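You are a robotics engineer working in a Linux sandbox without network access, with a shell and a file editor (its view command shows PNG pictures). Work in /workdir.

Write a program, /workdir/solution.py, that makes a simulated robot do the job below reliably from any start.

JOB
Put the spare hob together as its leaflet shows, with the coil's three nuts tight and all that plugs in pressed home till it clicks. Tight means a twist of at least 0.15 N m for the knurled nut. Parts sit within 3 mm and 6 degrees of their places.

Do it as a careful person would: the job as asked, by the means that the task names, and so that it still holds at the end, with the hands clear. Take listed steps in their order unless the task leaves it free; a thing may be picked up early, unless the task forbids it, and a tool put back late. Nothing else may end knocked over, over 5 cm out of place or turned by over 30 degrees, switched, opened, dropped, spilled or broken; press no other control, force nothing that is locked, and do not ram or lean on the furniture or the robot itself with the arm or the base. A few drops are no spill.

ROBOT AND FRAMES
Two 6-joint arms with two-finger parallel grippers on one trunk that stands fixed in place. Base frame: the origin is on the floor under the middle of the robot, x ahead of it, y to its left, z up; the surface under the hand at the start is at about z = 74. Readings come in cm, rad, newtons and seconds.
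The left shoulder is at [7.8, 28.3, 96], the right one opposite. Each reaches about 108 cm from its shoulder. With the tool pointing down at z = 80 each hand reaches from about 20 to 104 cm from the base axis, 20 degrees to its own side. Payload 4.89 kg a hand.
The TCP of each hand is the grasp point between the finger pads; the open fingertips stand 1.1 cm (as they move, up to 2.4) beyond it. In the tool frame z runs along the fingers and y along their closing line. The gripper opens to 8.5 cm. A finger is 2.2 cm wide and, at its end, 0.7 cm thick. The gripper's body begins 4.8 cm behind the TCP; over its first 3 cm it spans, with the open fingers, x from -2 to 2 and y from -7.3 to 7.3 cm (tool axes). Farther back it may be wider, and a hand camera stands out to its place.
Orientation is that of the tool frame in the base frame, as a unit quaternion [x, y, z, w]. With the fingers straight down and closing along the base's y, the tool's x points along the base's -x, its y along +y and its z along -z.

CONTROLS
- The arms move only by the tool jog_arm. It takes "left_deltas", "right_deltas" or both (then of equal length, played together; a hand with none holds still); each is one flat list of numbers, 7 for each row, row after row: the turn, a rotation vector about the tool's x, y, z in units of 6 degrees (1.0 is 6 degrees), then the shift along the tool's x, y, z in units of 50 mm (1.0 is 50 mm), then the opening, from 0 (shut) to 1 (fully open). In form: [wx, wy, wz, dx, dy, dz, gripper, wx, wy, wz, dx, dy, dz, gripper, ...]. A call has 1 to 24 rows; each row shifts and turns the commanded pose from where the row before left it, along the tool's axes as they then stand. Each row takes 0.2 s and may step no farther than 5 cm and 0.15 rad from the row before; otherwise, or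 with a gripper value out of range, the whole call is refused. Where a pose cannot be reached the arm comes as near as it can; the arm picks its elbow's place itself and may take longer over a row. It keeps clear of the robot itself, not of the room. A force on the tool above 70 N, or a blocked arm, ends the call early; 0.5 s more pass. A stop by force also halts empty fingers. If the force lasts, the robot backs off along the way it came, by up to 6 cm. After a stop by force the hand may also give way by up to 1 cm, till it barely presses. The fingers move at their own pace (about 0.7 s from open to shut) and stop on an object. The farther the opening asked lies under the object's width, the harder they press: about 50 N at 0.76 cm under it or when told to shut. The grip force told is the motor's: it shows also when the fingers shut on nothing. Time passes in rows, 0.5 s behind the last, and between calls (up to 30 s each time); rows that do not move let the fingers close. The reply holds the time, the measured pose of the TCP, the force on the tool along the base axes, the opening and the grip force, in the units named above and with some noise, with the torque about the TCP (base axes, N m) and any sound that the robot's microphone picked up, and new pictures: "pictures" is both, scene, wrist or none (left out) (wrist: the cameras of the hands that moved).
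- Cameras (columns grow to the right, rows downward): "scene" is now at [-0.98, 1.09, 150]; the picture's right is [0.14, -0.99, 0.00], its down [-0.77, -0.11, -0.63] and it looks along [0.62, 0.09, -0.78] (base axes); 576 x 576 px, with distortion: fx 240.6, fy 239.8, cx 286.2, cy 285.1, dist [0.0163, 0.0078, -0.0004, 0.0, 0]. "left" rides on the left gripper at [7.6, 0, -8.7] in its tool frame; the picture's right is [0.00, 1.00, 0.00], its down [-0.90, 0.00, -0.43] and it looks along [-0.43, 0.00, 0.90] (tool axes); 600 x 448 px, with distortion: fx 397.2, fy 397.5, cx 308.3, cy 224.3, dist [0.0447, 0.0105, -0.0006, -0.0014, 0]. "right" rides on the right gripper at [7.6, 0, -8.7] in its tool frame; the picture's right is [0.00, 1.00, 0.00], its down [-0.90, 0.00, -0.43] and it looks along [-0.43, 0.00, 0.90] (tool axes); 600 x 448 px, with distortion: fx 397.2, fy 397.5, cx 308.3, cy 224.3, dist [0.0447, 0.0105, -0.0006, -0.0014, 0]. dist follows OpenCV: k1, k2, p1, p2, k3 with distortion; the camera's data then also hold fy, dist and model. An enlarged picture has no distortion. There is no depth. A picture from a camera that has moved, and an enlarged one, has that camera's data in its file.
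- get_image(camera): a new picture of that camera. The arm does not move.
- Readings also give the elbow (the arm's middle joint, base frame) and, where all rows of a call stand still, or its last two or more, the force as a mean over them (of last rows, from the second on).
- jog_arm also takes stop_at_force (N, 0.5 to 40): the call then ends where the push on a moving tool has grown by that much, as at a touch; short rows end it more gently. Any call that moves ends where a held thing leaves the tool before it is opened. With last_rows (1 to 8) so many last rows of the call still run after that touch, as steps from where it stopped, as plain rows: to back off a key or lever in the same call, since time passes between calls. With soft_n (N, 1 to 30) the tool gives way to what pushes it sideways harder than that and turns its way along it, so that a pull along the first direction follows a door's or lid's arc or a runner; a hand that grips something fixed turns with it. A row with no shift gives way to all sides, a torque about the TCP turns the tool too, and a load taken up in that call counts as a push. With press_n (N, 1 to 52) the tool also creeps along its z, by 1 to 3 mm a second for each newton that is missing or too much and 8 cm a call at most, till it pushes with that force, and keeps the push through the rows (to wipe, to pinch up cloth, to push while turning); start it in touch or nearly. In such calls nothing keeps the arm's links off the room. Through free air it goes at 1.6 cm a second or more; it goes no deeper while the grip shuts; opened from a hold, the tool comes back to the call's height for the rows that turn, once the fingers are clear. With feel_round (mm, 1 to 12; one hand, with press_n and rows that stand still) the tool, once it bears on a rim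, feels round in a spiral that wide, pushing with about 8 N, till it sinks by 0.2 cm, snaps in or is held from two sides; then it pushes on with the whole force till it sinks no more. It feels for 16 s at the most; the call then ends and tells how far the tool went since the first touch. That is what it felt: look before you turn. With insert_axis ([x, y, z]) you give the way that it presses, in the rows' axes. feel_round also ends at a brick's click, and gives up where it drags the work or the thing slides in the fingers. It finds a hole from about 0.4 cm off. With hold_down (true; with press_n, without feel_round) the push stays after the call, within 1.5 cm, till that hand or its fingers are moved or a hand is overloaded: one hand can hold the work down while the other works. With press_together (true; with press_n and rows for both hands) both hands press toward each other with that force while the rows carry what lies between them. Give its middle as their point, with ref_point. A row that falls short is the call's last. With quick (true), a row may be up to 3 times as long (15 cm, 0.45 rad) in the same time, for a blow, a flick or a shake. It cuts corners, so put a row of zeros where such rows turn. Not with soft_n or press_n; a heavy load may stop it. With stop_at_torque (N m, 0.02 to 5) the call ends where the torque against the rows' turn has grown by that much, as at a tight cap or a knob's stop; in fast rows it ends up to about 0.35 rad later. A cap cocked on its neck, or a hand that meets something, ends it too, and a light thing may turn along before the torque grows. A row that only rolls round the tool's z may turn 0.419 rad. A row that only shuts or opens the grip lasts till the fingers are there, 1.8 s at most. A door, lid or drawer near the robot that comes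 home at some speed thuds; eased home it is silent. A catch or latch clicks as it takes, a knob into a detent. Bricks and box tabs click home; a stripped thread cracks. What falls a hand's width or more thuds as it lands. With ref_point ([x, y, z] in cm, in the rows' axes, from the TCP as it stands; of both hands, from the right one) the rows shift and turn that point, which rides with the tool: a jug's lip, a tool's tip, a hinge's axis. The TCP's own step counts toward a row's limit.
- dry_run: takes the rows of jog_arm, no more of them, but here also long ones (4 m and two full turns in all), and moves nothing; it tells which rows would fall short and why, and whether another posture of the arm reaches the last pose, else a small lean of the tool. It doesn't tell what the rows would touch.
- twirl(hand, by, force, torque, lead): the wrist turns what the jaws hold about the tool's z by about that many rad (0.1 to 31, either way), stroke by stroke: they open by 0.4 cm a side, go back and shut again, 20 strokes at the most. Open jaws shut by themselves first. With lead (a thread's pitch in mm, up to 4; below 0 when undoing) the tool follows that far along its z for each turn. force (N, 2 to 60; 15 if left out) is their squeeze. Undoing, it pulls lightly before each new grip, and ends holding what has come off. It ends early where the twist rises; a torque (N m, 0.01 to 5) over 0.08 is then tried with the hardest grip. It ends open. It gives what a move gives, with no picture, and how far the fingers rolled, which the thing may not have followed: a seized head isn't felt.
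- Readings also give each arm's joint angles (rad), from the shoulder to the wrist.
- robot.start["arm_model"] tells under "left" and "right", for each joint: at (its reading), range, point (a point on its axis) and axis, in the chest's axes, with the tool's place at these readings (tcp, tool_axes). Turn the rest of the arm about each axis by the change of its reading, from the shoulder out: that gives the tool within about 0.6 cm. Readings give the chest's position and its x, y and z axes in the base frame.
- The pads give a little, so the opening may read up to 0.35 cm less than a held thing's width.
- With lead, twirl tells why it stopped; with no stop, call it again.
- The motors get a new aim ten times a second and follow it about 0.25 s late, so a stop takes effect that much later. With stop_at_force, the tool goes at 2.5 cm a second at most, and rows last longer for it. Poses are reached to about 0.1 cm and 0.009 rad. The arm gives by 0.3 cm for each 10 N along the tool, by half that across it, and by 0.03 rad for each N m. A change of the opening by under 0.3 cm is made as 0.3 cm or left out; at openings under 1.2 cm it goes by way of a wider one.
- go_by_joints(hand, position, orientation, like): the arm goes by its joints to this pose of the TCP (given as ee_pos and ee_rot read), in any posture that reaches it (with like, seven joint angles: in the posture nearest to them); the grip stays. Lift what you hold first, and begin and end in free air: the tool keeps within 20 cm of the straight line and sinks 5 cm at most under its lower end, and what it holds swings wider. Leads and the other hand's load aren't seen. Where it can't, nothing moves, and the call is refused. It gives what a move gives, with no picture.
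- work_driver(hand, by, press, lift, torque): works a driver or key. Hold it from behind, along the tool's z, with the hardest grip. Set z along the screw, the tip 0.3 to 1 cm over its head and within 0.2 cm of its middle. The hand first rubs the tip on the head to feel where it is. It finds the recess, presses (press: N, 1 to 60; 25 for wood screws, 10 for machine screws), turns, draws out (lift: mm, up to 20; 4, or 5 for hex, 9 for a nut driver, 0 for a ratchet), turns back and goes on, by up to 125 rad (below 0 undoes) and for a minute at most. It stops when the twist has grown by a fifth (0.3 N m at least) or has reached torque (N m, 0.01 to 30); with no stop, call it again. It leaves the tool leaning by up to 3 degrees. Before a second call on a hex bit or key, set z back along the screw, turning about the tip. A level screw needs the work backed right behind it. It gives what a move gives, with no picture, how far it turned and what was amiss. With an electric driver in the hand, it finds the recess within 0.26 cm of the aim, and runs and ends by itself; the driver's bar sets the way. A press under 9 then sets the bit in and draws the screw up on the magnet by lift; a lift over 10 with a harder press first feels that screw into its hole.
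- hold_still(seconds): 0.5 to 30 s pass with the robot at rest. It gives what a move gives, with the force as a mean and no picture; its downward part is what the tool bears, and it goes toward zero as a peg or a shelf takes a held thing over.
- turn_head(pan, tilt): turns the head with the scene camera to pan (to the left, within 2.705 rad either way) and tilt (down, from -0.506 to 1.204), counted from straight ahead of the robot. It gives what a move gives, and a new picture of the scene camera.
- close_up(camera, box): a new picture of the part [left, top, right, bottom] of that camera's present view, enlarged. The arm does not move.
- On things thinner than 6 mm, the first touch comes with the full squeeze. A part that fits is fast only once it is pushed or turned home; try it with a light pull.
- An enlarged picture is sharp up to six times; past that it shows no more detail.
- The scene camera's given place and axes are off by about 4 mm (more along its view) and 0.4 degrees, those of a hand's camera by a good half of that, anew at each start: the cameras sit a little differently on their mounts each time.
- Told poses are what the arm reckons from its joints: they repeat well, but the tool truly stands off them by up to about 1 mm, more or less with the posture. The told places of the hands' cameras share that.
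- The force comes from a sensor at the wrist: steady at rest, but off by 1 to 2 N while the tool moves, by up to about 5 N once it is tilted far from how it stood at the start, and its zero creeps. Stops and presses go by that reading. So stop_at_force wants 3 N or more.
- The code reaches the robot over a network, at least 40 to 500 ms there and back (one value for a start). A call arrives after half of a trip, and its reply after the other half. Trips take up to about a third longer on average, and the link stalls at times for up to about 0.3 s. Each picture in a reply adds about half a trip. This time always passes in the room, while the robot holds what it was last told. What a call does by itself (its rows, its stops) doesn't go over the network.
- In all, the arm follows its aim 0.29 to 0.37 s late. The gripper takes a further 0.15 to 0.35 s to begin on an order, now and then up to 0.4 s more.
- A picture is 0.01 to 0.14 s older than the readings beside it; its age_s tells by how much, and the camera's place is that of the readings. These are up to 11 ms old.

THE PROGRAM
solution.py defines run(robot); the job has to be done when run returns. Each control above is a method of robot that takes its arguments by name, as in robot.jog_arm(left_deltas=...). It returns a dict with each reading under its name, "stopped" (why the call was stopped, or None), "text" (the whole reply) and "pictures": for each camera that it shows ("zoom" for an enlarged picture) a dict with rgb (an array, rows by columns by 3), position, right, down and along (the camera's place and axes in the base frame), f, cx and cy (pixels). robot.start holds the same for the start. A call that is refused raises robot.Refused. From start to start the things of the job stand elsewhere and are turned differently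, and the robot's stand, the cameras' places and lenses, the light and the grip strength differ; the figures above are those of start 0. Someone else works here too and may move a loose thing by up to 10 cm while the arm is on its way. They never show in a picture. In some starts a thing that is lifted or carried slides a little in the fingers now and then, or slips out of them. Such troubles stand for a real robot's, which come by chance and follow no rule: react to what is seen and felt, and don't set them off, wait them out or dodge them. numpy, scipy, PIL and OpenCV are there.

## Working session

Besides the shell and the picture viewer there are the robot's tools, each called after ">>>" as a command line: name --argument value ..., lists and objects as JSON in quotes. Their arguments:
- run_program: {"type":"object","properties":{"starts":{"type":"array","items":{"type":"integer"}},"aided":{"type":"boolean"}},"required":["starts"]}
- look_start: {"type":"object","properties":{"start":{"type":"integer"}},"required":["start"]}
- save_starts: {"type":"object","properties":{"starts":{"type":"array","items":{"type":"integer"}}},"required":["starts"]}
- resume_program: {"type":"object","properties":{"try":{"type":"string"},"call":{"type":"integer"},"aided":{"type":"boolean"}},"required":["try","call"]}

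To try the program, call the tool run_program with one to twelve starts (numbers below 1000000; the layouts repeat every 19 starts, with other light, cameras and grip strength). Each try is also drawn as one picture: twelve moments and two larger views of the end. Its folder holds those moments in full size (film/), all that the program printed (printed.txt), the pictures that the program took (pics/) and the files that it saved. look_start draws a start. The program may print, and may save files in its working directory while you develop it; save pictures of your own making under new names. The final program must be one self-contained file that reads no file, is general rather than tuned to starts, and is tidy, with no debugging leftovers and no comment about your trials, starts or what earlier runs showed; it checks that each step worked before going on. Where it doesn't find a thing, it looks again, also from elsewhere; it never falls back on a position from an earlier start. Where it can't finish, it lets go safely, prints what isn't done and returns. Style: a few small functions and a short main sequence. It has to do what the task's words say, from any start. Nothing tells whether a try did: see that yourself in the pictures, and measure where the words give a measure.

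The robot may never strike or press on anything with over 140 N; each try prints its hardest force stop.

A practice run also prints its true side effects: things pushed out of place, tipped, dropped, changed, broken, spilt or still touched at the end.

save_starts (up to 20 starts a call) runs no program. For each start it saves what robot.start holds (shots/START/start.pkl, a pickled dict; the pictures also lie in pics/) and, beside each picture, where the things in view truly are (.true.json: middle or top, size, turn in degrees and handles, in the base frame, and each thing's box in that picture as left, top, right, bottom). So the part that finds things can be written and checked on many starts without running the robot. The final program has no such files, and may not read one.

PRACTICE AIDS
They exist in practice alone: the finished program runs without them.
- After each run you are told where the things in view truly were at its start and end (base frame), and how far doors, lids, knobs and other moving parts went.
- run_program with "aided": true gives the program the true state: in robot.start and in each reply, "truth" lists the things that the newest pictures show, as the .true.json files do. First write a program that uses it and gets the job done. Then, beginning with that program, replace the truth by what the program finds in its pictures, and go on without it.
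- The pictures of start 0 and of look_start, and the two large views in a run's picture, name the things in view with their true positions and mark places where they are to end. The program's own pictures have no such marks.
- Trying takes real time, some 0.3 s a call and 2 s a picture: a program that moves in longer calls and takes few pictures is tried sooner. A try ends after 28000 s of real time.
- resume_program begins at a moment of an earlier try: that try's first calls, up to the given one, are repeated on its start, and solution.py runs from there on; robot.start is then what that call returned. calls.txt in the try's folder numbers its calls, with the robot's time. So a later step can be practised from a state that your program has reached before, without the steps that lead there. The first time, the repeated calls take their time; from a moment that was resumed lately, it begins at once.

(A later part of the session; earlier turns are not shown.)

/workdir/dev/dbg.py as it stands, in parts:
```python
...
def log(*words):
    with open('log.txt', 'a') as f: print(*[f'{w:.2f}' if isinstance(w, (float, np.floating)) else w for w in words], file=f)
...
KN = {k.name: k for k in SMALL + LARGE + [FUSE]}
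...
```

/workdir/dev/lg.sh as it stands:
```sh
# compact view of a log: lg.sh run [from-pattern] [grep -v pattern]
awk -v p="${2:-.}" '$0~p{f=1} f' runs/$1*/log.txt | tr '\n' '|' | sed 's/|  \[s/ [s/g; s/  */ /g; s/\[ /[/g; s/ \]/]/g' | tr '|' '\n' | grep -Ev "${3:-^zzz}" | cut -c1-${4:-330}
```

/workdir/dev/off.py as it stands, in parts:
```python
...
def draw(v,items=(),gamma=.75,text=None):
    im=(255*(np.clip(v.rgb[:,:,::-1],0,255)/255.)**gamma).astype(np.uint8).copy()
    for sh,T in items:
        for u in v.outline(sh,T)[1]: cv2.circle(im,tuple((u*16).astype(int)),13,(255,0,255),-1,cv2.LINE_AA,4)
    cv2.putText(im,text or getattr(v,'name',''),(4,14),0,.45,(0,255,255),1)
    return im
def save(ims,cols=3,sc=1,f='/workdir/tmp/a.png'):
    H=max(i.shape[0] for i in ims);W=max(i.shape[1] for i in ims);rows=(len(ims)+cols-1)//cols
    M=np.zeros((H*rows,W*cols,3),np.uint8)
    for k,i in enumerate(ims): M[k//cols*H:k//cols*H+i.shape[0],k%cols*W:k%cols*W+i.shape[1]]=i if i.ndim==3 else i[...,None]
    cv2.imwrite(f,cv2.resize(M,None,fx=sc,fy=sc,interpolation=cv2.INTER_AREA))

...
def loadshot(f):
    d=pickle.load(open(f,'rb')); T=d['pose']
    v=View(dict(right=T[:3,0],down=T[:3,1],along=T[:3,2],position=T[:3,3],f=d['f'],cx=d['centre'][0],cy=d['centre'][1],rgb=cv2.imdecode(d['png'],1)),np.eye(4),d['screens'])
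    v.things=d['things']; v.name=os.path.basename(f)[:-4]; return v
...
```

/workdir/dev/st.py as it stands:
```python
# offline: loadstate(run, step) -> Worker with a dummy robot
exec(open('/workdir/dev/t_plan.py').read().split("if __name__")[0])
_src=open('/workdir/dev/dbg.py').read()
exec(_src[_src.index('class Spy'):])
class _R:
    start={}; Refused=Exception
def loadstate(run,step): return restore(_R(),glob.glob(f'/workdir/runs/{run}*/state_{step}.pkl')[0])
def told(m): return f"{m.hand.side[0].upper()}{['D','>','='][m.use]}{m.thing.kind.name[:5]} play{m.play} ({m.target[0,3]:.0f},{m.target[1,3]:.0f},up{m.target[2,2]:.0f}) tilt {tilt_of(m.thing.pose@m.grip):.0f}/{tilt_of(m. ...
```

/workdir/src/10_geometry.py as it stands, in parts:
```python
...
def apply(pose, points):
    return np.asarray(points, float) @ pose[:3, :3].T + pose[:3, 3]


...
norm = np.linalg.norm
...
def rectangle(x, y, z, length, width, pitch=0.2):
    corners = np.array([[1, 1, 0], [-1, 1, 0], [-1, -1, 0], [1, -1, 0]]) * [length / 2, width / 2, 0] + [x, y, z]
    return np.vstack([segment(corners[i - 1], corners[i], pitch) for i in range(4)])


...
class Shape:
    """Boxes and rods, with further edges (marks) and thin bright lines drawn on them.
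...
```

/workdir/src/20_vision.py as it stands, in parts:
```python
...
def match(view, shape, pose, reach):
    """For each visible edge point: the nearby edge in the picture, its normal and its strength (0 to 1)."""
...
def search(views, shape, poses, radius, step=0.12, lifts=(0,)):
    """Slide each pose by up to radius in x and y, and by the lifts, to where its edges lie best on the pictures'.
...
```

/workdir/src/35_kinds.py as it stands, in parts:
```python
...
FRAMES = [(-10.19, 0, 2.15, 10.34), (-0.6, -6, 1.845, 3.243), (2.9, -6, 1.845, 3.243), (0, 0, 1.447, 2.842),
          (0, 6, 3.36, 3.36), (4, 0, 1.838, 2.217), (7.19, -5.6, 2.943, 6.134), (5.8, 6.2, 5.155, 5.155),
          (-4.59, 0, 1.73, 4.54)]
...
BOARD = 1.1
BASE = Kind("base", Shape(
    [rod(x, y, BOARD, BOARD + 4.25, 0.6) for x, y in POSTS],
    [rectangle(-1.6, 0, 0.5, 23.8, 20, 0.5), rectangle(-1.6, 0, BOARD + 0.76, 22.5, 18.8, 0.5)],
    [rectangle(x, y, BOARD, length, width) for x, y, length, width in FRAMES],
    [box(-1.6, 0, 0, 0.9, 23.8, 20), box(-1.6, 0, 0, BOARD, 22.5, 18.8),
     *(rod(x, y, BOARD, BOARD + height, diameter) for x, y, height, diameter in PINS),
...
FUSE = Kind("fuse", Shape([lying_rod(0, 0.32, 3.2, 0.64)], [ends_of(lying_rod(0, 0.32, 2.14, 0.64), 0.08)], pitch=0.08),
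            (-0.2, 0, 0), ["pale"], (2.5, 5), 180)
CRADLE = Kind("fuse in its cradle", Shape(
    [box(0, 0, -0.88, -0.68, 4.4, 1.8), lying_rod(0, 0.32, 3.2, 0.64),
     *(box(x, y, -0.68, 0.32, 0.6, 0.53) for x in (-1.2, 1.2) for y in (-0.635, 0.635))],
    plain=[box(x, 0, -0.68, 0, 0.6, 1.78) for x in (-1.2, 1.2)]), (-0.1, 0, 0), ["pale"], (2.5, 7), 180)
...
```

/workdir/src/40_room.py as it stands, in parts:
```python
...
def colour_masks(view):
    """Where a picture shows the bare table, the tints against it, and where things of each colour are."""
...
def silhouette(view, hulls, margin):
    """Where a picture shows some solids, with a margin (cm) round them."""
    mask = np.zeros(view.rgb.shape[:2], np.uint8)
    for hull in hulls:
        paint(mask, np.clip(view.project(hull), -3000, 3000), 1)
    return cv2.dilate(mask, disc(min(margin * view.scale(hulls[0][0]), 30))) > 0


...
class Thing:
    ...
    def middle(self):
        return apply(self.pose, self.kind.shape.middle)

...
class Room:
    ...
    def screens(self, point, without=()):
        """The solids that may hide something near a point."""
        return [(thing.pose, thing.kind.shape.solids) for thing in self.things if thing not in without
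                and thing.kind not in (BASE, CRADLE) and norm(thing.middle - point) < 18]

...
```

```bash
cd /workdir && for r in 021_start35 021_start36 021_start56; do echo "=== $r"; bash dev/lg.sh $r . zzz 220 | grep -E "TROUBLE|TRUTH|spotted|SKIP" | grep -v "does not go on" | sed 's/np.float64//g'; done
```

```text
=== 021_start35
TROUBLE test drop [69.8 13.69 83.44]
TRUTH {('heat sink', 70.1, 13.6, 76.6, 90.0, 16)}
spotted [(0.42, 78.2, 5.8, 74.8, -0.3), (0.34, 76.1, 14.6, 81.5, -0.2), (0.32, 78.4, 19.8, 74.6, 0.7), (0.32, 78.3, 20.1, 74.7, 0.5)] [s009] [s010] [s011]
TRUTH {('heat sink', 70.1, 13.6, 76.6, 90.0, 16)}
spotted [(0.37, 78.6, 8.2, 74.9, 0.7), (0.3, 78.5, 7.3, 74.4, 0.7), (0.3, 78.8, 8.8, 77.0, 0.7), (0.3, 78.6, 8.2, 74.9, 0.5)] [s012] [s013] [s014]
TRUTH {('heat sink', 70.1, 13.6, 76.6, 90.0, 16)}
spotted [(0.54, 76.3, 24.2, 75.2, -1.0), (0.38, 87.8, 28.1, 76.8, 0.3), (0.37, 78.4, 19.8, 74.7, 0.9), (0.35, 78.4, 19.0, 74.6, 0.5)] [s015] [s016] [s017]
TRUTH {('heat sink', 70.1, 13.6, 76.6, 90.0, 16)}
spotted [(0.54, 62.6, 24.9, 76.2, -1.0), (0.41, 65.5, 24.6, 75.3, -0.7), (0.39, 63.0, 24.2, 75.9, -1.0), (0.37, 56.0, 16.8, 77.1, 0.5)] [s018] [s019] [s020]
TRUTH {('heat sink', 70.1, 13.6, 76.6, 90.0, 16)}
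spotted [(0.38, 56.0, 12.8, 75.4, 0.7), (0.33, 44.4, 9.1, 76.0, 0.5), (0.32, 48.4, 7.8, 77.0, 0.7), (0.32, 48.7, 7.8, 76.1, 0.5)] [s021] [s022] [s023]
TRUTH {('heat sink', 70.1, 13.6, 76.6, 90.0, 16)}
spotted [(0.36, 50.2, 7.5, 74.7, 0.7), (0.35, 48.5, 7.8, 77.0, 0.9), (0.33, 49.3, 7.8, 74.9, 0.9), (0.33, 48.1, 7.9, 76.9, 0.5)] [s024] [s025] [s026]
TRUTH {('heat sink', 70.1, 13.6, 76.6, 90.0, 16)}
spotted [(0.33, 71.7, -3.6, 74.6, -0.3), (0.31, 74.1, -15.7, 74.1, -1.0), (0.0, 68.0, 3.8, 75.0, 0.7), (0.0, 62.4, 3.8, 74.6, 0.5)] [s027] [s028] [s029]
TRUTH {('heat sink', 70.1, 13.6, 76.6, 90.0, 16)}
spotted [(0.53, 89.3, 8.8, 77.2, -0.9), (0.36, 78.4, 7.2, 74.8, 0.7), (0.35, 78.4, 7.0, 74.7, 0.5), (0.35, 78.4, 7.0, 74.6, 0.7)] [s030] [s031] [s032]
SKIP 1 the heat sink is nowhere to be seen
TROUBLE the left hand was held up on its way (stopped in row 6 (left hand): the force on the tool passed its limit at 70 N (the readings are from after the stop); the commanded pose is now the measured one) [68.47 13.34 
TROUBLE the filter does not sit right [68.92 13.5 81.55]
TRUTH {('yellow filter', 67.5, 13.4, 75.7, -92.0, 90)}
spotted [(0.66, 67.6, 13.5, 76.0, 0.3), (0.6, 67.4, 13.5, 76.0, -0.0), (0.55, 67.5, 13.5, 76.1, 0.0), (0.0, 71.8, 7.3, 75.2, -0.0)] [s139] [s140] [s141]
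TROUBLE the fingers met something at the filter [69.13 13.38 78.08]
TRUTH {('yellow filter', 67.5, 13.4, 75.7, -92.0, 90)}
spotted [(0.66, 67.4, 13.5, 76.0, -0.0), (0.65, 67.4, 13.5, 76.0, -0.0), (0.6, 67.4, 13.5, 76.0, 0.0), (0.0, 68.5, 7.3, 75.1, 0.3)] [s143] [s144] [s145]
SKIP 3 the filter would not go to its place
TROUBLE test drop [70.16 21.81 82.63]
TRUTH {('fuse', 74.8, 28.1, 74.3, 171.0, 120)}
spotted [(0.53, 78.8, 14.0, 75.0, 0.9), (0.48, 65.4, 23.7, 74.3, 0.9), (0.0, 60.1, 10.7, 75.6, 0.9), (0.0, 77.6, 23.3, 74.8, 1.0)] [s180] [s181] [s182]
TRUTH {('fuse', 74.8, 28.1, 74.3, 171.0, 120)}
spotted [(0.69, 89.8, 27.7, 81.0, 0.9), (0.66, 88.7, 28.1, 77.1, 1.0), (0.64, 88.8, 29.2, 77.5, 1.0), (0.62, 90.0, 26.8, 80.2, 1.0)] [s183] [s184] [s185]
SKIP 8 the hands cannot get the fuse to its place
TROUBLE test drop [70.08 10.16 83.73]
TRUTH {('copper coil', 71.4, 9.9, 78.6, -91.0, 7)}
spotted [(0.66, 71.2, 10.0, 78.9, 1.0), (0.62, 71.2, 10.0, 78.8, 1.0), (0.57, 71.2, 10.0, 79.0, 1.0), (0.45, 71.2, 10.3, 78.2, 0.9)] [s206] [s207] [s208]
TROUBLE test drop [74.88 15.12 83.03]
TRUTH set()
spotted [(0.63, 74.8, 15.2, 79.6, 1.0), (0.59, 74.8, 15.2, 79.6, 1.0), (0.56, 74.8, 15.3, 79.9, 0.9), (0.0, 77.1, 13.5, 79.8, 0.8)] [s229] [s230] [s231]
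TROUBLE the cover is not where it was [69.68 26.97 87.49]
TROUBLE test drop [77.54 15.03 91.46]
TRUTH {('glass-topped cover', 67.9, 15.6, 80.8, -92.0, 15)}
spotted [(0.63, 68.1, 16.3, 83.6, 1.0), (0.46, 68.1, 16.5, 83.4, 0.9), (0.39, 67.7, 16.3, 83.6, 1.0), (0.34, 68.8, 15.5, 79.6, 0.9)] [s239] [s240] [s241]
=== 021_start36
TROUBLE the hand does not hold the choke [47.1 20.17 76.67]
TROUBLE test drop [73.06 19.95 83.43]
TRUTH {('heat sink', 73.1, 19.8, 77.1, 88.0, 2)}
spotted [(0.74, 73.1, 19.9, 75.3, -1.0), (0.52, 73.1, 20.4, 76.7, -0.9), (0.48, 73.1, 20.5, 75.9, -0.9), (0.33, 64.7, 18.6, 79.1, -0.5)] [s010] [s011] [s012]
SKIP 1 the hands cannot get the heat sink to its place
TROUBLE test drop [60.71 27.87 83.06]
TRUTH {('fan', 57.6, 27.1, 75.2, 91.0, 11)}
spotted [(0.75, 57.6, 27.3, 75.3, 1.0), (0.65, 59.8, 34.3, 74.4, -0.1), (0.52, 65.2, 19.2, 77.5, -0.0), (0.51, 63.8, 19.2, 76.6, -0.0)] [s017] [s018] [s019]
TROUBLE test drop [67.59 37. 83.03]
TRUTH {('yellow filter', 67.6, 33.0, 75.9, -91.0, 180)}
spotted [(0.81, 67.5, 33.1, 76.0, 1.0), (0.8, 67.5, 33.1, 76.0, 1.0), (0.56, 67.5, 33.0, 76.6, 0.7), (0.51, 67.7, 34.2, 74.9, 0.0)] [s031] [s032] [s033]
TROUBLE something slipped out of the left hand [57.14 16.62 79.73]
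TRUTH {('yellow filter', 53.8, 14.5, 74.8, -128.0, 0)}
spotted [(0.72, 53.8, 14.7, 75.0, 1.0), (0.71, 53.9, 14.7, 74.7, 1.0), (0.66, 53.7, 14.9, 74.9, 1.0), (0.33, 53.3, 21.5, 74.4, 0.3)] [s041] [s042] [s043]
SKIP 5 the hands cannot get the capacitor to its place
TROUBLE something slipped out of the left hand [49.85 10.95 81.41]
TRUTH {('control board', 48.0, 9.9, 77.4, 75.0, 0)}
spotted [(0.76, 48.0, 10.1, 77.4, 1.0), (0.47, 47.8, 9.6, 77.3, 1.0), (0.42, 47.9, 10.1, 77.5, 1.0), (0.37, 48.2, 10.7, 77.4, 1.0)] [s065] [s066] [s067]
TROUBLE test drop [73.95 27.52 83.59]
TRUTH {('copper coil', 74.9, 27.5, 80.4, -90.0, 0)}
spotted [(0.73, 74.8, 27.6, 80.6, 1.0), (0.73, 74.8, 27.6, 80.6, 1.0), (0.72, 74.8, 27.6, 80.6, 1.0), (0.43, 74.8, 27.7, 79.9, 1.0)] [s096] [s097] [s098]
TROUBLE test drop [66.04 33.22 83.93]
TRUTH {('knurled nut', 66.1, 33.2, 75.8, 25.0, 0), ('knurled nut', 81.9, 28.5, 79.0, -67.0, 0)}
spotted [(0.69, 66.1, 33.3, 76.4, -0.9), (0.65, 66.0, 33.3, 76.3, 1.0), (0.64, 66.0, 33.3, 76.2, -1.0), (0.0, 67.9, 28.4, 75.9, 0.0)] [s115] [s116] [s117]
SKIP 15 the hands cannot get the nut to its place
TROUBLE test drop [68.39 20.05 82.76]
TRUTH set()
spotted [(0.62, 66.4, 21.6, 76.0, 1.0), (0.62, 66.4, 21.6, 76.0, 1.0), (0.61, 66.4, 21.7, 76.0, 1.0), (0.51, 63.3, 30.6, 80.5, 0.9)] [s120] [s121] [s122]
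TROUBLE the red cap is not where it was [66. 20.17 82.97]
TRUTH set()
spotted [(0.61, 66.4, 21.7, 75.9, 1.0), (0.58, 66.4, 21.7, 76.0, 1.0), (0.51, 66.3, 21.6, 76.1, 0.9), (0.49, 63.3, 32.0, 80.2, 0.6)] [s124] [s125] [s126]
TROUBLE the red cap is not where it was [65. 21.44 82.94]
TRUTH set()
spotted [(0.59, 66.4, 21.6, 76.0, 1.0), (0.57, 66.4, 21.6, 76.0, 1.0), (0.54, 66.4, 21.5, 75.9, 1.0), (0.48, 66.4, 21.6, 76.1, 0.9)] [s128] [s129] [s130]
TROUBLE the hand does not hold the red cap [65.93 21.5 78.19]
TRUTH set()
spotted [(0.58, 66.6, 21.9, 76.0, 0.9), (0.56, 66.6, 21.9, 75.9, 0.9), (0.55, 66.6, 21.9, 76.0, 0.8), (0.5, 66.5, 21.9, 75.9, 1.0)] [s132] [s133] [s134]
SKIP 16 the hands cannot get the red cap to its place
TROUBLE the knob has twisted in the fingers [64.37 28.08 85.73]
SKIP 18 the knob would not go to its place
=== 021_start56
TROUBLE test drop [84.82 2.55 82.7]
TRUTH {('copper choke', 85.8, 12.1, 76.2, -154.0, 18)}
spotted [(0.81, 85.9, 12.3, 76.2, 1.0), (0.8, 85.9, 12.3, 76.2, 1.0), (0.59, 85.8, 12.3, 76.3, 1.0), (0.0, 90.8, 11.3, 74.1, 0.2)] [s008] [s009] [s010]
TROUBLE something slipped out of the left hand [65.23 19.18 81.6]
TRUTH {('copper choke', 59.7, 19.7, 74.7, -167.0, 0)}
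spotted [(0.83, 59.7, 19.7, 74.7, 1.0), (0.83, 59.7, 19.7, 74.7, 1.0), (0.83, 59.7, 19.7, 74.7, 1.0), (0.0, 56.6, 14.3, 74.3, 1.0)] [s015] [s016] [s017]
TROUBLE something slipped out of the left hand [75.99 -1.24 83.36]
TRUTH {('heat sink', 74.2, -3.0, 75.2, 21.0, 0)}
spotted [(0.43, 68.4, 8.9, 76.1, 0.5), (0.39, 74.2, -3.1, 74.6, -1.0), (0.38, 69.2, 8.7, 78.8, 0.5), (0.0, 80.8, 2.7, 75.0, 0.7)] [s026] [s027] [s028]
TRUTH {('heat sink', 74.2, -3.0, 75.2, 21.0, 0)}
spotted [(0.39, 90.8, 7.3, 74.9, 0.2), (0.37, 90.1, 7.5, 75.6, 0.7), (0.36, 89.8, 5.9, 77.0, 0.9), (0.35, 90.0, 7.5, 77.8, -0.5)] [s029] [s030] [s031]
TRUTH {('heat sink', 74.2, -3.0, 75.2, 21.0, 0)}
spotted [(0.44, 86.3, 22.3, 75.0, 0.7), (0.42, 86.3, 22.3, 74.9, 0.7), (0.41, 85.6, 22.3, 75.3, 0.5), (0.4, 79.7, 22.5, 74.3, 0.7)] [s032] [s033] [s034]
TRUTH {('heat sink', 74.2, -3.0, 75.2, 21.0, 0)}
spotted [(0.53, 66.3, 6.3, 74.2, -0.3), (0.39, 67.2, 9.8, 77.1, 0.7), (0.0, 67.4, 14.2, 77.5, 0.7), (0.0, 67.4, 16.7, 74.7, 0.7)] [s035] [s036] [s037]
TRUTH {('heat sink', 74.2, -3.0, 75.2, 21.0, 0)}
spotted [(0.44, 66.2, 6.7, 74.2, -0.3), (0.42, 66.1, 6.9, 74.3, -0.3), (0.41, 65.9, 5.1, 76.3, -0.7), (0.35, 65.8, 7.0, 74.4, -0.1)] [s038] [s039] [s040]
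TRUTH {('heat sink', 74.2, -3.0, 75.2, 21.0, 0)}
spotted [(0.34, 58.8, -4.6, 74.2, -0.4), (0.29, 72.8, -4.4, 74.1, 0.5), (0.29, 58.7, -18.7, 74.1, 0.2), (0.27, 58.8, -18.6, 74.7, 0.2)] [s041] [s042] [s043]
TRUTH {('heat sink', 74.2, -3.0, 75.2, 21.0, 0)}
spotted [(0.32, 83.5, -14.0, 74.0, -0.5), (0.3, 79.3, -16.7, 76.8, -0.2), (0.29, 79.2, -17.0, 74.8, -0.2), (0.25, 79.3, -17.2, 74.1, -0.3)] [s044] [s045] [s046]
TRUTH {('heat sink', 74.2, -3.0, 75.2, 21.0, 0)}
spotted [(0.37, 82.2, -17.1, 75.5, -0.8), (0.33, 89.1, -17.7, 74.5, -0.2), (0.29, 86.4, -14.8, 73.9, -1.0), (0.27, 86.3, -14.3, 74.1, -1.0)] [s047] [s048] [s049]
TROUBLE something slipped out of the left hand [60.95 19.8 82.64]
TRUTH {('fan', 57.5, 19.8, 74.7, 1.0, 0)}
spotted [(0.91, 57.5, 19.9, 74.6, 1.0), (0.91, 57.5, 19.8, 74.6, 1.0), (0.53, 57.8, 19.8, 74.3, 0.9), (0.52, 67.7, 14.0, 76.6, -0.1)] [s060] [s061] [s062]
TROUBLE test drop [78.33 17.85 82.92]
TRUTH {('yellow filter', 78.2, 17.9, 75.9, -92.0, 0)}
spotted [(0.86, 78.3, 18.0, 75.8, 1.0), (0.85, 78.3, 18.0, 75.8, 1.0), (0.69, 78.5, 17.9, 75.9, 1.0), (0.62, 78.2, 17.9, 75.7, 0.9)] [s074] [s075] [s076]
TROUBLE test drop [70.68 18.34 83.59]
TRUTH {('white spacer', 88.9, 11.9, 76.5, -121.0, 0), ('white spacer', 72.9, 18.6, 75.9, -88.0, 90), ('white spacer', 76.7, 19.3, 76.5, -7.0, 0)}
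spotted [(0.89, 73.0, 18.7, 75.7, -0.0), (0.89, 73.0, 18.7, 75.7, -0.0), (0.89, 73.0, 18.7, 75.7, -0.0), (0.65, 75.9, 11.2, 75.9, 0.6)] [s125] [s126] [s127]
SKIP 11 the hands cannot get the spacer to its place
TROUBLE the coil does not sit right [81.47 11.95 85.07]
TRUTH {('copper coil', 82.4, 11.9, 78.8, -89.0, 5)}
spotted [(0.74, 82.3, 12.0, 78.8, 1.0), (0.74, 82.3, 12.0, 78.8, 1.0), (0.7, 82.3, 12.0, 78.8, 1.0), (0.52, 82.3, 12.0, 77.7, 1.0)] [s136] [s137] [s138]
TROUBLE the coil does not sit right [81.44 12.04 84.72]
TRUTH {('copper coil', 82.4, 12.0, 78.6, -91.0, 4)}
spotted [(0.74, 82.3, 12.0, 78.6, 1.0), (0.72, 82.3, 12.0, 78.6, 1.0), (0.69, 82.3, 12.0, 78.6, 1.0), (0.47, 81.6, 12.0, 79.8, 0.9)] [s145] [s146] [s147]
TROUBLE the coil is not where it was [81.32 11.7 85.57]
TRUTH {('copper coil', 82.4, 12.0, 78.6, -91.0, 4)}
spotted [(0.74, 82.3, 12.0, 78.6, 1.0), (0.74, 82.3, 12.0, 78.7, 1.0), (0.72, 82.3, 12.0, 78.7, 1.0), (0.47, 82.3, 12.0, 77.6, 1.0)] [s149] [s150] [s151]
TROUBLE something slipped out of the left hand [65.96 6.79 85.7]
TRUTH {('knurled nut', 56.5, 14.2, 74.7, -37.0, 0), ('knurled nut', 63.9, 8.2, 75.1, -106.0, 90)}
spotted [(0.91, 56.5, 14.3, 74.8, 1.0), (0.87, 56.5, 14.3, 74.7, -1.0), (0.87, 56.5, 14.3, 74.7, -1.0), (0.55, 63.9, 8.4, 74.5, -0.9)] [s164] [s165] [s166]
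TROUBLE something slipped out of the left hand [66.57 16.75 83.03]
TRUTH {('knurled nut', 56.5, 14.2, 76.2, -37.0, 1), ('knurled nut', 56.5, 14.2, 74.7, -37.0, 1), ('knurled nut', 63.9, 8.2, 75.1, -106.0, 90)}
spotted [(0.79, 61.6, 12.2, 74.3, -1.0), (0.78, 61.6, 12.2, 74.4, -1.0), (0.69, 61.5, 12.1, 74.5, -0.8), (0.58, 61.7, 12.7, 74.6, -1.0)] [s169] [s170] [s171]
TROUBLE the nut is not where it was [64.45 12.91 82.29]
TRUTH {('knurled nut', 56.5, 14.2, 76.2, -37.0, 1), ('knurled nut', 56.5, 14.2, 74.7, -37.0, 1), ('knurled nut', 63.9, 8.2, 75.1, -106.0, 90)}
spotted [(0.61, 61.7, 12.8, 73.9, -0.7), (0.59, 61.7, 12.7, 73.9, -0.7), (0.52, 63.7, 8.4, 74.6, -1.0), (0.0, 63.9, 8.2, 74.6, -0.8)] [s173] [s174] [s175]
SKIP 14 the hands cannot get the nut to its place
SKIP 15 the hands cannot get the nut to its place
TROUBLE test drop [70. 3.83 82.71]
TRUTH set()
spotted [(0.62, 70.2, 4.4, 75.7, 0.9), (0.6, 70.3, 4.5, 75.7, 0.9), (0.59, 70.2, 4.4, 75.8, 1.0), (0.58, 70.2, 4.4, 75.9, 0.9)] [s178] [s179] [s180]
SKIP 16 the hands cannot get the red cap to its place
TROUBLE the cover is not where it was [90.37 46.79 87.75]
TROUBLE the cover is not where it was [88.9 51.38 86.33]
TROUBLE test drop [87.49 12.7 91.82]
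TRUTH {('glass-topped cover', 94.3, 39.3, 77.7, -5.0, 0)}
spotted [(0.83, 76.4, 12.2, 84.1, 1.0), (0.82, 76.4, 12.2, 84.1, 1.0), (0.48, 76.3, 12.1, 84.3, 1.0), (0.38, 76.8, 12.1, 82.5, 1.0)] [s190] [s191] [s192]
```

```bash
cd /workdir && for r in runs/021_*; do echo $r $(grep "^real" $r/log.txt | tr -d '\n' | sed 's/real //g; s/ cpu /\//g; s/\([0-9]*\/[0-9]*\)/\1 /g' | cut -c1-400) ; tail -2 $r/log.txt | cut -c1-200; ls -la --time-style=+%T $r/log.txt $r/state_0.pkl | awk '{print $6,$7}'; done; grep -h "^real" runs/018_start2[2-4]/log.txt | tr '\n' ' '
```

```text
runs/021_start32 289/76325 /78391 /81463 /831165 /3241271 /3251373 /3271675 /4081788 /4101791 /4102015 /4392059 /4402142 /4573058 /6793788 /7064358 /7075039 /7095085 /7105264 /719
seated True -0.11
== state 19 at call 961
20:11:54 runs/021_start32/log.txt
18:47:32 runs/021_start32/state_0.pkl
runs/021_start33 405/107539 /126620 /128664 /129748 /130800 /131874 /1321246 /197
  [s063]
  [s064]
19:39:59 runs/021_start33/log.txt
18:49:28 runs/021_start33/state_0.pkl
runs/021_start34 344/94456 /111481 /112745 /1791136 /2501191 /2501267 /2511334 /2527539 /42737652 /42767734 /42787782 /42807822 /42818003 /43428685 /43679299 /43699932 /43739999 /437510268 /4507
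seated True 0.35
== state 19 at call 1092
21:34:51 runs/021_start34/log.txt
18:48:26 runs/021_start34/state_0.pkl
runs/021_start35 382/99415 /1005119 /23185212 /232010870 /253311506 /253711587 /253811666 /253911745 /254111892 /260111936 /260211979 /260412023 /260512270 /268612807 /268713513 /268914290 /269114446 /270914783 /2854
== state 19 at call 1596
   #1597 jog_arm stops so far: 19, the hardest at 84 N
22:51:19 runs/021_start35/log.txt
18:49:04 runs/021_start35/state_0.pkl
runs/021_start36 428/119479 /1221147 /3971323 /4311908 /5481965 /5492099 /5932210 /5953701 /10933762 /10943812 /10963926 /10973974 /10984208 /11564773 /11575320 /11585379 /11755553 /12295990 /1232
SKIP 18 the knob would not go to its place
== state 19 at call 1673
22:26:12 runs/021_start36/log.txt
18:50:02 runs/021_start36/state_0.pkl
runs/021_start56 324/75546 /1054623 /18874756 /19054960 /19635049 /19645129 /19655213 /19675334 /19685366 /19685407 /19705468 /19725523 /19876102 /21666591 /21676766 /22176766 /22176817 /22277159 /2337
== state 19 at call 1044
   #1045 jog_arm stops so far: 1, the hardest at 76 N
20:43:45 runs/021_start56/log.txt
18:48:18 runs/021_start56/state_0.pkl
real 347 cpu 81 real 396 cpu 82 real 437 cpu 83 real 480 cpu 84 real 562 cpu 85 real 626 cpu 86 real 733 cpu 88 real 829 cpu 89 real 954 cpu 92 real 1048 cpu 94 real 1088 cpu 95 real 1134 cpu 96 real 1174 cpu 97 real 1215 cpu 98 real 1783 cpu 100 real 2302 cpu 101 real 2836 cpu 102 real 2902 cpu 103 real 233 cpu 53 real 277 cpu 55 real 345 cpu 57 real 387 cpu 58 real 492 cpu 59 real 577 cpu 60 real 655 cpu 61 real 756 cpu 63 real 846 cpu 65 real 957 cpu 68 real 991 cpu 70 real 1026 cpu 71 real 1065 cpu 72 real 1123 cpu 73 real 1773 cpu 76 real 2331 cpu 78 real 2917 cpu 79 real 2971 cpu 80 real 347 cpu 74 real 394 cpu 75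 real 434 cpu 76 real 523 cpu 77 real 627 cpu 78 real 717 cpu 79 
```

```bash
cd /workdir && for r in runs/016_* runs/018_* runs/021_*; do [ -f $r/log.txt ] && awk -v r=${r#runs/} '/^MOVE/{m=$0; n++; ph=""} /^held/{ph="after-held"} /^aim/{ph="after-aim"} /^TROUBLE.*slipped/{print r, m, "|", ph, substr($0,index($0,"["))} END{print r, "moves", n}' $r/log.txt; done | sed 's/  */ /g; s/MOVE //; s/\[ /[/g; s/ \]/]/g' | cut -c1-150
```

```text
016_start0 moves 14
016_start10 moves 22
016_start12 left choke 2 0.35 [49.59 14.69 74.85] [68.61 19.33] | [62.15 17.75 83.12]
016_start12 moves 1
016_start2 moves 45
018_start20 left relay 2 0.60 [68.11 -22.02 74.9] [85.75 13.52] | [70.54 -17.59 80.75]
018_start20 moves 27
018_start22 left cover 2 0.60 [82. 40. 80.65] [66.97 13.16] | [74.39 27.15 87.85]
018_start22 moves 29
018_start23 moves 39
018_start24 moves 8
018_start25 left fan 2 0.60 [48. 8. 74.75] [84.35 19.36] | [84.38 19.22 80.68]
018_start25 moves 5
018_start26 moves 6
018_start27 left control board 2 0.60 [56. 24. 77.4] [73.39 23.14] | [67.56 25.43 83.29]
018_start27 moves 39
018_start28 moves 19
021_start32 left filter 2 0.60 [50. 10. 74.85] [78.63 13.26] | [60.7 11.21 81.02]
021_start32 left coil 2 0.60 [52. 24. 75.04] [79.42 13.25] | [57.68 21.51 83.62]
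021_start32 left coil 2 0.60 [53. 23.43 75.12] [79.42 13.25] | [52.1 23.6 78.6]
021_start32 left cover 0 0.60 [80.16 38.47 80.65] [80. 40.] | [92.14 42.71 83.43]
021_start32 left cover 0 0.60 [80.4 39.46 80.65] [80. 40.] | [92.57 40.55 83.42]
021_start32 moves 47
021_start33 moves 18
021_start34 left control board 2 0.60 [54. 8. 77.4] [72.67 18.33] | [62.08 11.24 83.34]
021_start34 left nut 2 0.60 [67.09 -21.53 74.92] [91.19 18.41] | [70.72 -2.98 80.86]
021_start34 left nut 2 0.60 [69.59 -8.55 74.92] [91.19 18.41] | [69.62 -8.59 78.81]
021_start34 moves 45
021_start35 moves 41
021_start36 left filter 2 0.60 [48. 10. 74.85] [73.68 28.34] | [57.14 16.62 79.73]
021_start36 left control board 2 0.60 [46. 8. 77.4] [63.46 28.31] | [49.85 10.95 81.41]
021_start36 moves 50
021_start56 left choke 2 0.60 [58. 20. 74.85] [80.32 17.44] | [65.23 19.18 81.6]
021_start56 left heat sink 2 0.60 [71.45 -4.37 75.2] [87.87 6.35] | [75.99 -1.24 83.36]
021_start56 left fan 2 0.60 [58. 20. 74.75] [86.27 18.1] | [60.95 19.8 82.64]
021_start56 left nut 2 0.35 [65.55 6.1 74.92] [77.14 19.59] | [65.96 6.79 85.7]
021_start56 left nut 2 0.60 [56.47 14.3 74.76] [77.14 19.59] | [66.57 16.75 83.03]
021_start56 moves 50
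```

```bash
cd /workdir && cat dev/mont.py dev/off.py; python3 dev/mont.py tmp/m.jpg 3 0.85 runs/021_start32/s06[345]_hunt.jpg runs/021_start35/s0{09,10,11}_hunt.jpg runs/021_start32/s10[234]_hunt.jpg
```

```text
import sys,cv2,numpy as np
# usage: mont.py out cols scale files...
out,cols,sc=sys.argv[1],int(sys.argv[2]),float(sys.argv[3])
ims=[]
for f in sys.argv[4:]:
    im=cv2.imread(f)
    if im is None: print('missing',f); continue
    im=cv2.resize(im,None,fx=sc,fy=sc,interpolation=cv2.INTER_AREA if sc<1 else cv2.INTER_CUBIC)
    im=(255*(im/255.)**0.75).astype(np.uint8)
    cv2.putText(im,f.split('/')[-1][:-4],(4,14),0,0.45,(0,255,255),1); ims.append(im)
H=max(i.shape[0] for i in ims);W=max(i.shape[1] for i in ims)
rows=(len(ims)+cols-1)//cols
M=np.zeros((H*rows,W*cols,3),np.uint8)
for k,i in enumerate(ims): M[k//cols*H:k//cols*H+i.shape[0],k%cols*W:k%cols*W+i.shape[1]]=i
cv2.imwrite(out,M)
import sys,glob,pickle,os,time,json
for f in sorted(glob.glob('/workdir/src/*.py')): exec(compile(open(f).read(),f,'exec'))
np.set_printoptions(precision=3,suppress=True,linewidth=170)
def mkview(d,mount=np.eye(4)):
    T=d['told']; v=View(dict(right=T[:3,0],down=T[:3,1],along=T[:3,2],position=T[:3,3],f=d['f'],cx=d['centre'][0],cy=d['centre'][1],rgb=d['rgb']),mount,[(d['tool'],fingers(d['gap']))])
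    v.tool,v.gap,v.side,v.name=d['tool'],d['gap'],d['side'],d['name']; return v
def sweep(s): return [mkview(d) for d in pickle.load(open(sorted(glob.glob(f'/workdir/runs/*_start{s}/sweep.pkl'))[-1],'rb'))]
def draw(v,items=(),gamma=.75,text=None):
    im=(255*(np.clip(v.rgb[:,:,::-1],0,255)/255.)**gamma).astype(np.uint8).copy()
    for sh,T in items:
        for u in v.outline(sh,T)[1]: cv2.circle(im,tuple((u*16).astype(int)),13,(255,0,255),-1,cv2.LINE_AA,4)
    cv2.putText(im,text or getattr(v,'name',''),(4,14),0,.45,(0,255,255),1)
    return im
def save(ims,cols=3,sc=1,f='/workdir/tmp/a.png'):
    H=max(i.shape[0] for i in ims);W=max(i.shape[1] for i in ims);rows=(len(ims)+cols-1)//cols
    M=np.zeros((H*rows,W*cols,3),np.uint8)
    for k,i in enumerate(ims): M[k//cols*H:k//cols*H+i.shape[0],k%cols*W:k%cols*W+i.shape[1]]=i if i.ndim==3 else i[...,None]
    cv2.imwrite(f,cv2.resize(M,None,fx=sc,fy=sc,interpolation=cv2.INTER_AREA))

class FakeHand:
    """replays one recorded lookout"""
    def __init__(s,d):
        s.d=d; s.pose=d['tool']; s.gap=d['gap']; s.side=d['side']; s.big=None; s.zooms=0
    def look(s,points=None):
        d=s.d; v=mkview(d,d['mount'])
        if points is None: return v
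        s.zooms+=1
        if s.big is None:
            K=3; s.f=d['f']*K; s.c=(d['centre']+.5)*K-.5
            H,W=d['rgb'].shape[:2]; s.big=cv2.resize(d['rgb'],None,fx=K,fy=K,interpolation=cv2.INTER_CUBIC)
            for f,c,png in d['tiles']:
                im=cv2.imdecode(png,1); k=s.f/f
                M=np.array([[k,0,s.c[0]-k*c[0]],[0,k,s.c[1]-k*c[1]]])
                cv2.warpAffine(im,M,(W*K,H*K),s.big,cv2.INTER_CUBIC,cv2.BORDER_TRANSPARENT)
        px=v.project(points); size=v.size
        low=np.clip(px.min(0)-15,0,size-100); high=np.clip(px.max(0)+15,low+100,size)
        l,h=(low*3).astype(int),(high*3).astype(int)
        e=dict(d); e['rgb']=s.big[l[1]:h[1],l[0]:h[0]]; k=min(600/(h-l)[0],600/(h-l)[1])
        e['rgb']=cv2.resize(e['rgb'],None,fx=k,fy=k,interpolation=cv2.INTER_CUBIC if k>1 else cv2.INTER_AREA)
        e['f']=s.f*k; e['centre']=(s.c-l+.5)*k-.5
        return mkview(e,d['mount'])
def recs(s): return pickle.load(open(f'/workdir/runs/009_start{s}/sweep.pkl','rb'))
def truth(s):
    d=json.load(open(f'/workdir/shots/{s}/pics/000_scene.true.json'))
    return d if isinstance(d,list) else d['things']
def loadshot(f):
    d=pickle.load(open(f,'rb')); T=d['pose']
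    v=View(dict(right=T[:3,0],down=T[:3,1],along=T[:3,2],position=T[:3,3],f=d['f'],cx=d['centre'][0],cy=d['centre'][1],rgb=cv2.imdecode(d['png'],1)),np.eye(4),d['screens'])
    v.things=d['things']; v.name=os.path.basename(f)[:-4]; return v
def kind_of(solids): return next((k for k in SMALL+LARGE if len(k.shape.solids)==len(solids) and np.allclose(k.shape.solids[0][2],solids[0][2]) and np.allclose(k.shape.solids[0][1],solids[0][1])),None)
```

View /workdir/tmp/m.jpg

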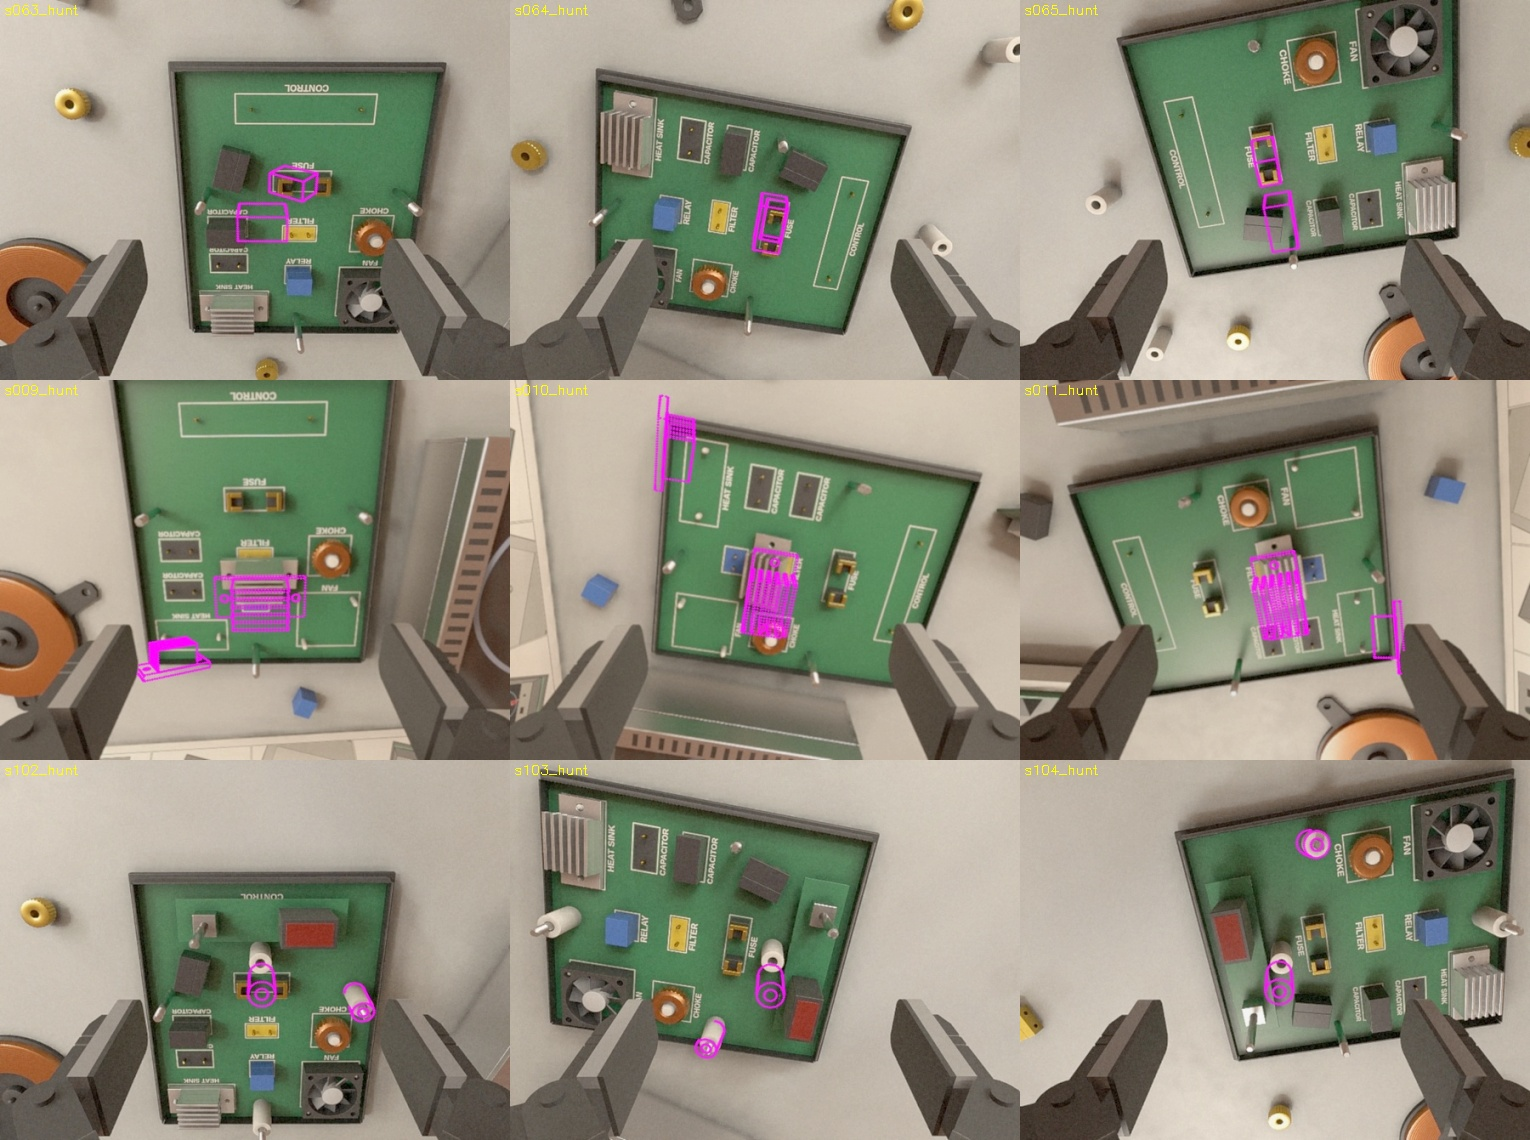

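```bash
cd /workdir
cat > dev/hunts.py <<'EOF'
# offline hunt cases from logs
exec(open('/workdir/dev/st.py').read())
def cases(pattern='021_*'):
    out=[]
    for run in sorted(glob.glob('/workdir/runs/'+pattern)):
        L=open(run+'/log.txt').read().split('\n'); step=0; first=False
        for i,l in enumerate(L):
            if l.startswith('== state'): step=int(l.split()[2])
            if l.startswith('TROUBLE'): first=True; why=l
            if l.startswith('HUNT') and i+5<len(L) and L[i+1].startswith('TRUTH'):
                shots=[m.group(1) for x in L[i+3:i+6] for m in [re.match(r'  \[(s\d+)\]',x)] if m]
                out.append(dict(run=os.path.basename(run),step=step,shots=[f'{run}/{s}_hunt.pkl' for s in shots],truth=eval(L[i+1][6:]),first=first,why=why)); first=False
    return out
def setup(c):
    w=loadstate(c['run'],c['step']); views=[loadshot(f) for f in c['shots']]
    for v in views: v.screens=v.screens[:1]
    name,carried=views[0].things[1]; kind=KN[name]; room=w.room
    cand=[t for t in room.things if t.seat is None and t.kind in (kind,CRADLE if kind is FUSE else kind)]
    L=open(f"/workdir/runs/{c['run']}/log.txt").read(); m=re.search(r'MOVE \w+ [a-z ]+ \d [\d.]+ \[ *([-\d.]+) +([-\d.]+)',L[L.index(f"== state {c['step']} "):])
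    gone=min(cand,key=lambda t:norm(t.middle[:2]-[float(m[1]),float(m[2])]))
    if kind is not FUSE: room.things.remove(gone)
    tr=[t for t in c['truth'] if all(norm(np.array(t[1:3])-o.middle[:2])>.7 for o in room.things if o.kind is kind)]
    tr=min(tr,key=lambda t:norm(np.array(t[1:3])-carried[:2,3]),default=None)
    return room,views,kind,carried,tr
EOF
cat > tmp/carve.py <<'EOF'
exec(open('/workdir/dev/hunts.py').read())
def oddities(self, view):
    bare, tints, _ = colour_masks(view)
    green = (tints[..., 1] < -0.25) & (tints[..., 2] > -0.05)
    hulls = [hull for thing in self.things for hull in thing.hulls()[:] if thing.kind is not BASE]
    base = next(t for t in self.things if t.kind is BASE)
    H = base.hulls(); hulls += H[:3] + H[5:]
    hulls += [apply(base.pose, rectangle(x, y, BOARD, l, w)[:, :3]) for x, y, l, w in FRAMES]
    known = silhouette(view, hulls, 0.3) | silhouette(view, [apply(pose, hull) for pose, solids in view.screens for hull in Shape(solids).hulls], 0.15)
    return bare | green, known
if __name__=='__main__':
    C=[c for c in cases() if c['first']]; print(len(C)); ims=[]
    for k in map(int,sys.argv[1:]):
        room,views,kind,carried,tr=setup(C[k]); print(k,C[k]['run'],kind.name,tr)
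        for v in views[:2]:
            free,known=oddities(room,v); im=draw(v); odd=~free&~known
            im[odd]=im[odd]*.4+np.array([0,0,255])*.6; im[known&~free]=im[known&~free]*.5+np.array([255,0,0])*.5; ims.append(im)
    save(ims,4,.62,'/workdir/tmp/a.jpg')
EOF
python3 - <<'EOF'
exec(open('/workdir/dev/hunts.py').read())
for k,c in enumerate(c for c in cases() if c['first']):
    room,views,kind,carried,tr=setup(c); print(k,c['run'][4:],c['step'],kind.name[:6],tr and tr[1:],c['why'][8:20],end=' | ')
EOF
python3 tmp/carve.py 1 2 20 18 10 21
```

```text
0 start32 3 filter (47.7, 10.2, 74.6, -76.0, 90) something sl | 1 start32 6 capaci (72.8, 7.8, 75.9, -15.0, 90) test drop [7 | 2 start32 9 spacer (81.9, 15.2, 76.5, -157.0, 0) test drop [8 | 3 start32 9 spacer (81.9, 15.2, 76.5, -157.0, 0) the spacer i | 4 start32 11 spacer (71.2, 13.1, 76.5, 38.0, 0) test drop [7 | 5 start32 12 coil (53.2, 23.6, 74.9, -89.0, 0) something sl | 6 start32 12 coil (53.2, 23.7, 74.9, -89.0, 0) something sl | 7 start32 12 coil (80.4, 13.2, 78.6, -90.0, 4) the coil doe | 8 start32 12 coil (80.4, 13.2, 78.6, -90.0, 4) the coil doe | 9 start32 13 nut (81.5, 13.7, 79.2, -151.0, 45) test drop [8 | 10 start33 0 choke (78.7, 20.4, 75.8, 68.0, 0) test drop [7 | 11 start33 6 capaci (66.1, 11.5, 76.2, 90.0, 0) test drop [6 | 12 start33 7 contro (77.5, 18.5, 80.5, -77.0, 5) test drop [7 | 13 start34 0 choke (79.5, 7.0, 74.7, 45.0, 0) test drop [8 | 14 start34 2 fan (88.0, 23.7, 76.5, 91.0, 15) test drop [8 | 15 start34 3 filter (87.9, 17.6, 75.9, -91.0, 0) test drop [8 | 16 start34 7 contro (57.7, 9.1, 77.4, 162.0, 0) something sl | 17 start34 12 coil (85.9, 17.5, 79.1, -90.0, 16) test drop [8 | 18 start34 13 nut (69.4, -8.8, 74.7, -109.0, 0) something sl | 19 start34 13 nut (69.5, -8.6, 74.7, -109.0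, 0) something sl | 20 start34 17 cover (80.3, 15.4, 80.9, -90.0, 15) test drop [9 | 21 start35 1 heat s (70.1, 13.6, 76.6, 90.0, 16) test drop [6 | 22 start35 3 filter (67.5, 13.4, 75.7, -92.0, 90) the filter d | 23 start35 3 filter (67.5, 13.4, 75.7, -92.0, 90) the fingers  | 24 start35 8 fuse (74.8, 28.1, 74.3, 171.0, 120) test drop [7 | 25 start35 12 coil (71.4, 9.9, 78.6, -91.0, 7) test drop [7 | 26 start35 16 red ca None test drop [7 | 27 start35 17 cover (67.9, 15.6, 80.8, -92.0, 15) test drop [7 | 28 start36 1 heat s (73.1, 19.8, 77.1, 88.0, 2) test drop [7 | 29 start36 2 fan (57.6, 27.1, 75.2, 91.0, 11) test drop [6 | 30 start36 3 filter (67.6, 33.0, 75.9, -91.0, 180) test drop [6 | 31 start36 3 filter (53.8, 14.5, 74.8, -128.0, 0) something sl | 32 start36 7 contro (48.0, 9.9, 77.4, 75.0, 0) something sl | 33 start36 12 coil (74.9, 27.5, 80.4, -90.0, 0) test drop [7 | 34 start36 15 nut (66.1, 33.2, 75.8, 25.0, 0) test drop [6 | 35 start36 16 red ca None test drop [6 | 36 start36 16 red ca None the red cap  | 37 start36 16 red ca None the red cap  | 38 start36 16 red ca None the hand doe | 39 start56 0 choke (85.8, 12.1, 76.2, -154.0, 18) test drop [8 | 40 start56 0 choke (59.7, 19.7, 74.7, -167.0, 0) something sl | 41 start56 1 heat s (74.2, -3.0, 75.2, 21.0, 0) something sl | 42 start56 2 fan (57.5, 19.8, 74.7, 1.0, 0) something sl | 43 start56 3 filter (78.2, 17.9, 75.9, -92.0, 0) test drop [7 | 44 start56 11 spacer (72.9, 18.6, 75.9, -88.0, 90) test drop [7 | 45 start56 12 coil (82.4, 11.9, 78.8, -89.0, 5) the coil doe | 46 start56 12 coil (82.4, 12.0, 78.6, -91.0, 4) the coil doe | 47 start56 12 coil (82.4, 12.0, 78.6, -91.0, 4) the coil is  | 48 start56 14 nut (63.9, 8.2, 75.1, -106.0, 90) something sl | 49 start56 14 nut (63.9, 8.2, 75.1, -106.0, 90) something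 sl | 50 start56 14 nut (63.9, 8.2, 75.1, -106.0, 90) the nut is n | 51 start56 16 red ca None test drop [7 | 52 start56 17 cover (94.3, 39.3, 77.7, -5.0, 0) test drop [8 | 53
1 021_start32 capacitor ('black capacitor', 72.8, 7.8, 75.9, -15.0, 90)
2 021_start32 spacer ('white spacer', 81.9, 15.2, 76.5, -157.0, 0)
20 021_start34 cover ('glass-topped cover', 80.3, 15.4, 80.9, -90.0, 15)
18 021_start34 nut ('knurled nut', 69.4, -8.8, 74.7, -109.0, 0)
10 021_start33 choke ('copper choke', 78.7, 20.4, 75.8, 68.0, 0)
21 021_start35 heat sink ('heat sink', 70.1, 13.6, 76.6, 90.0, 16)
```

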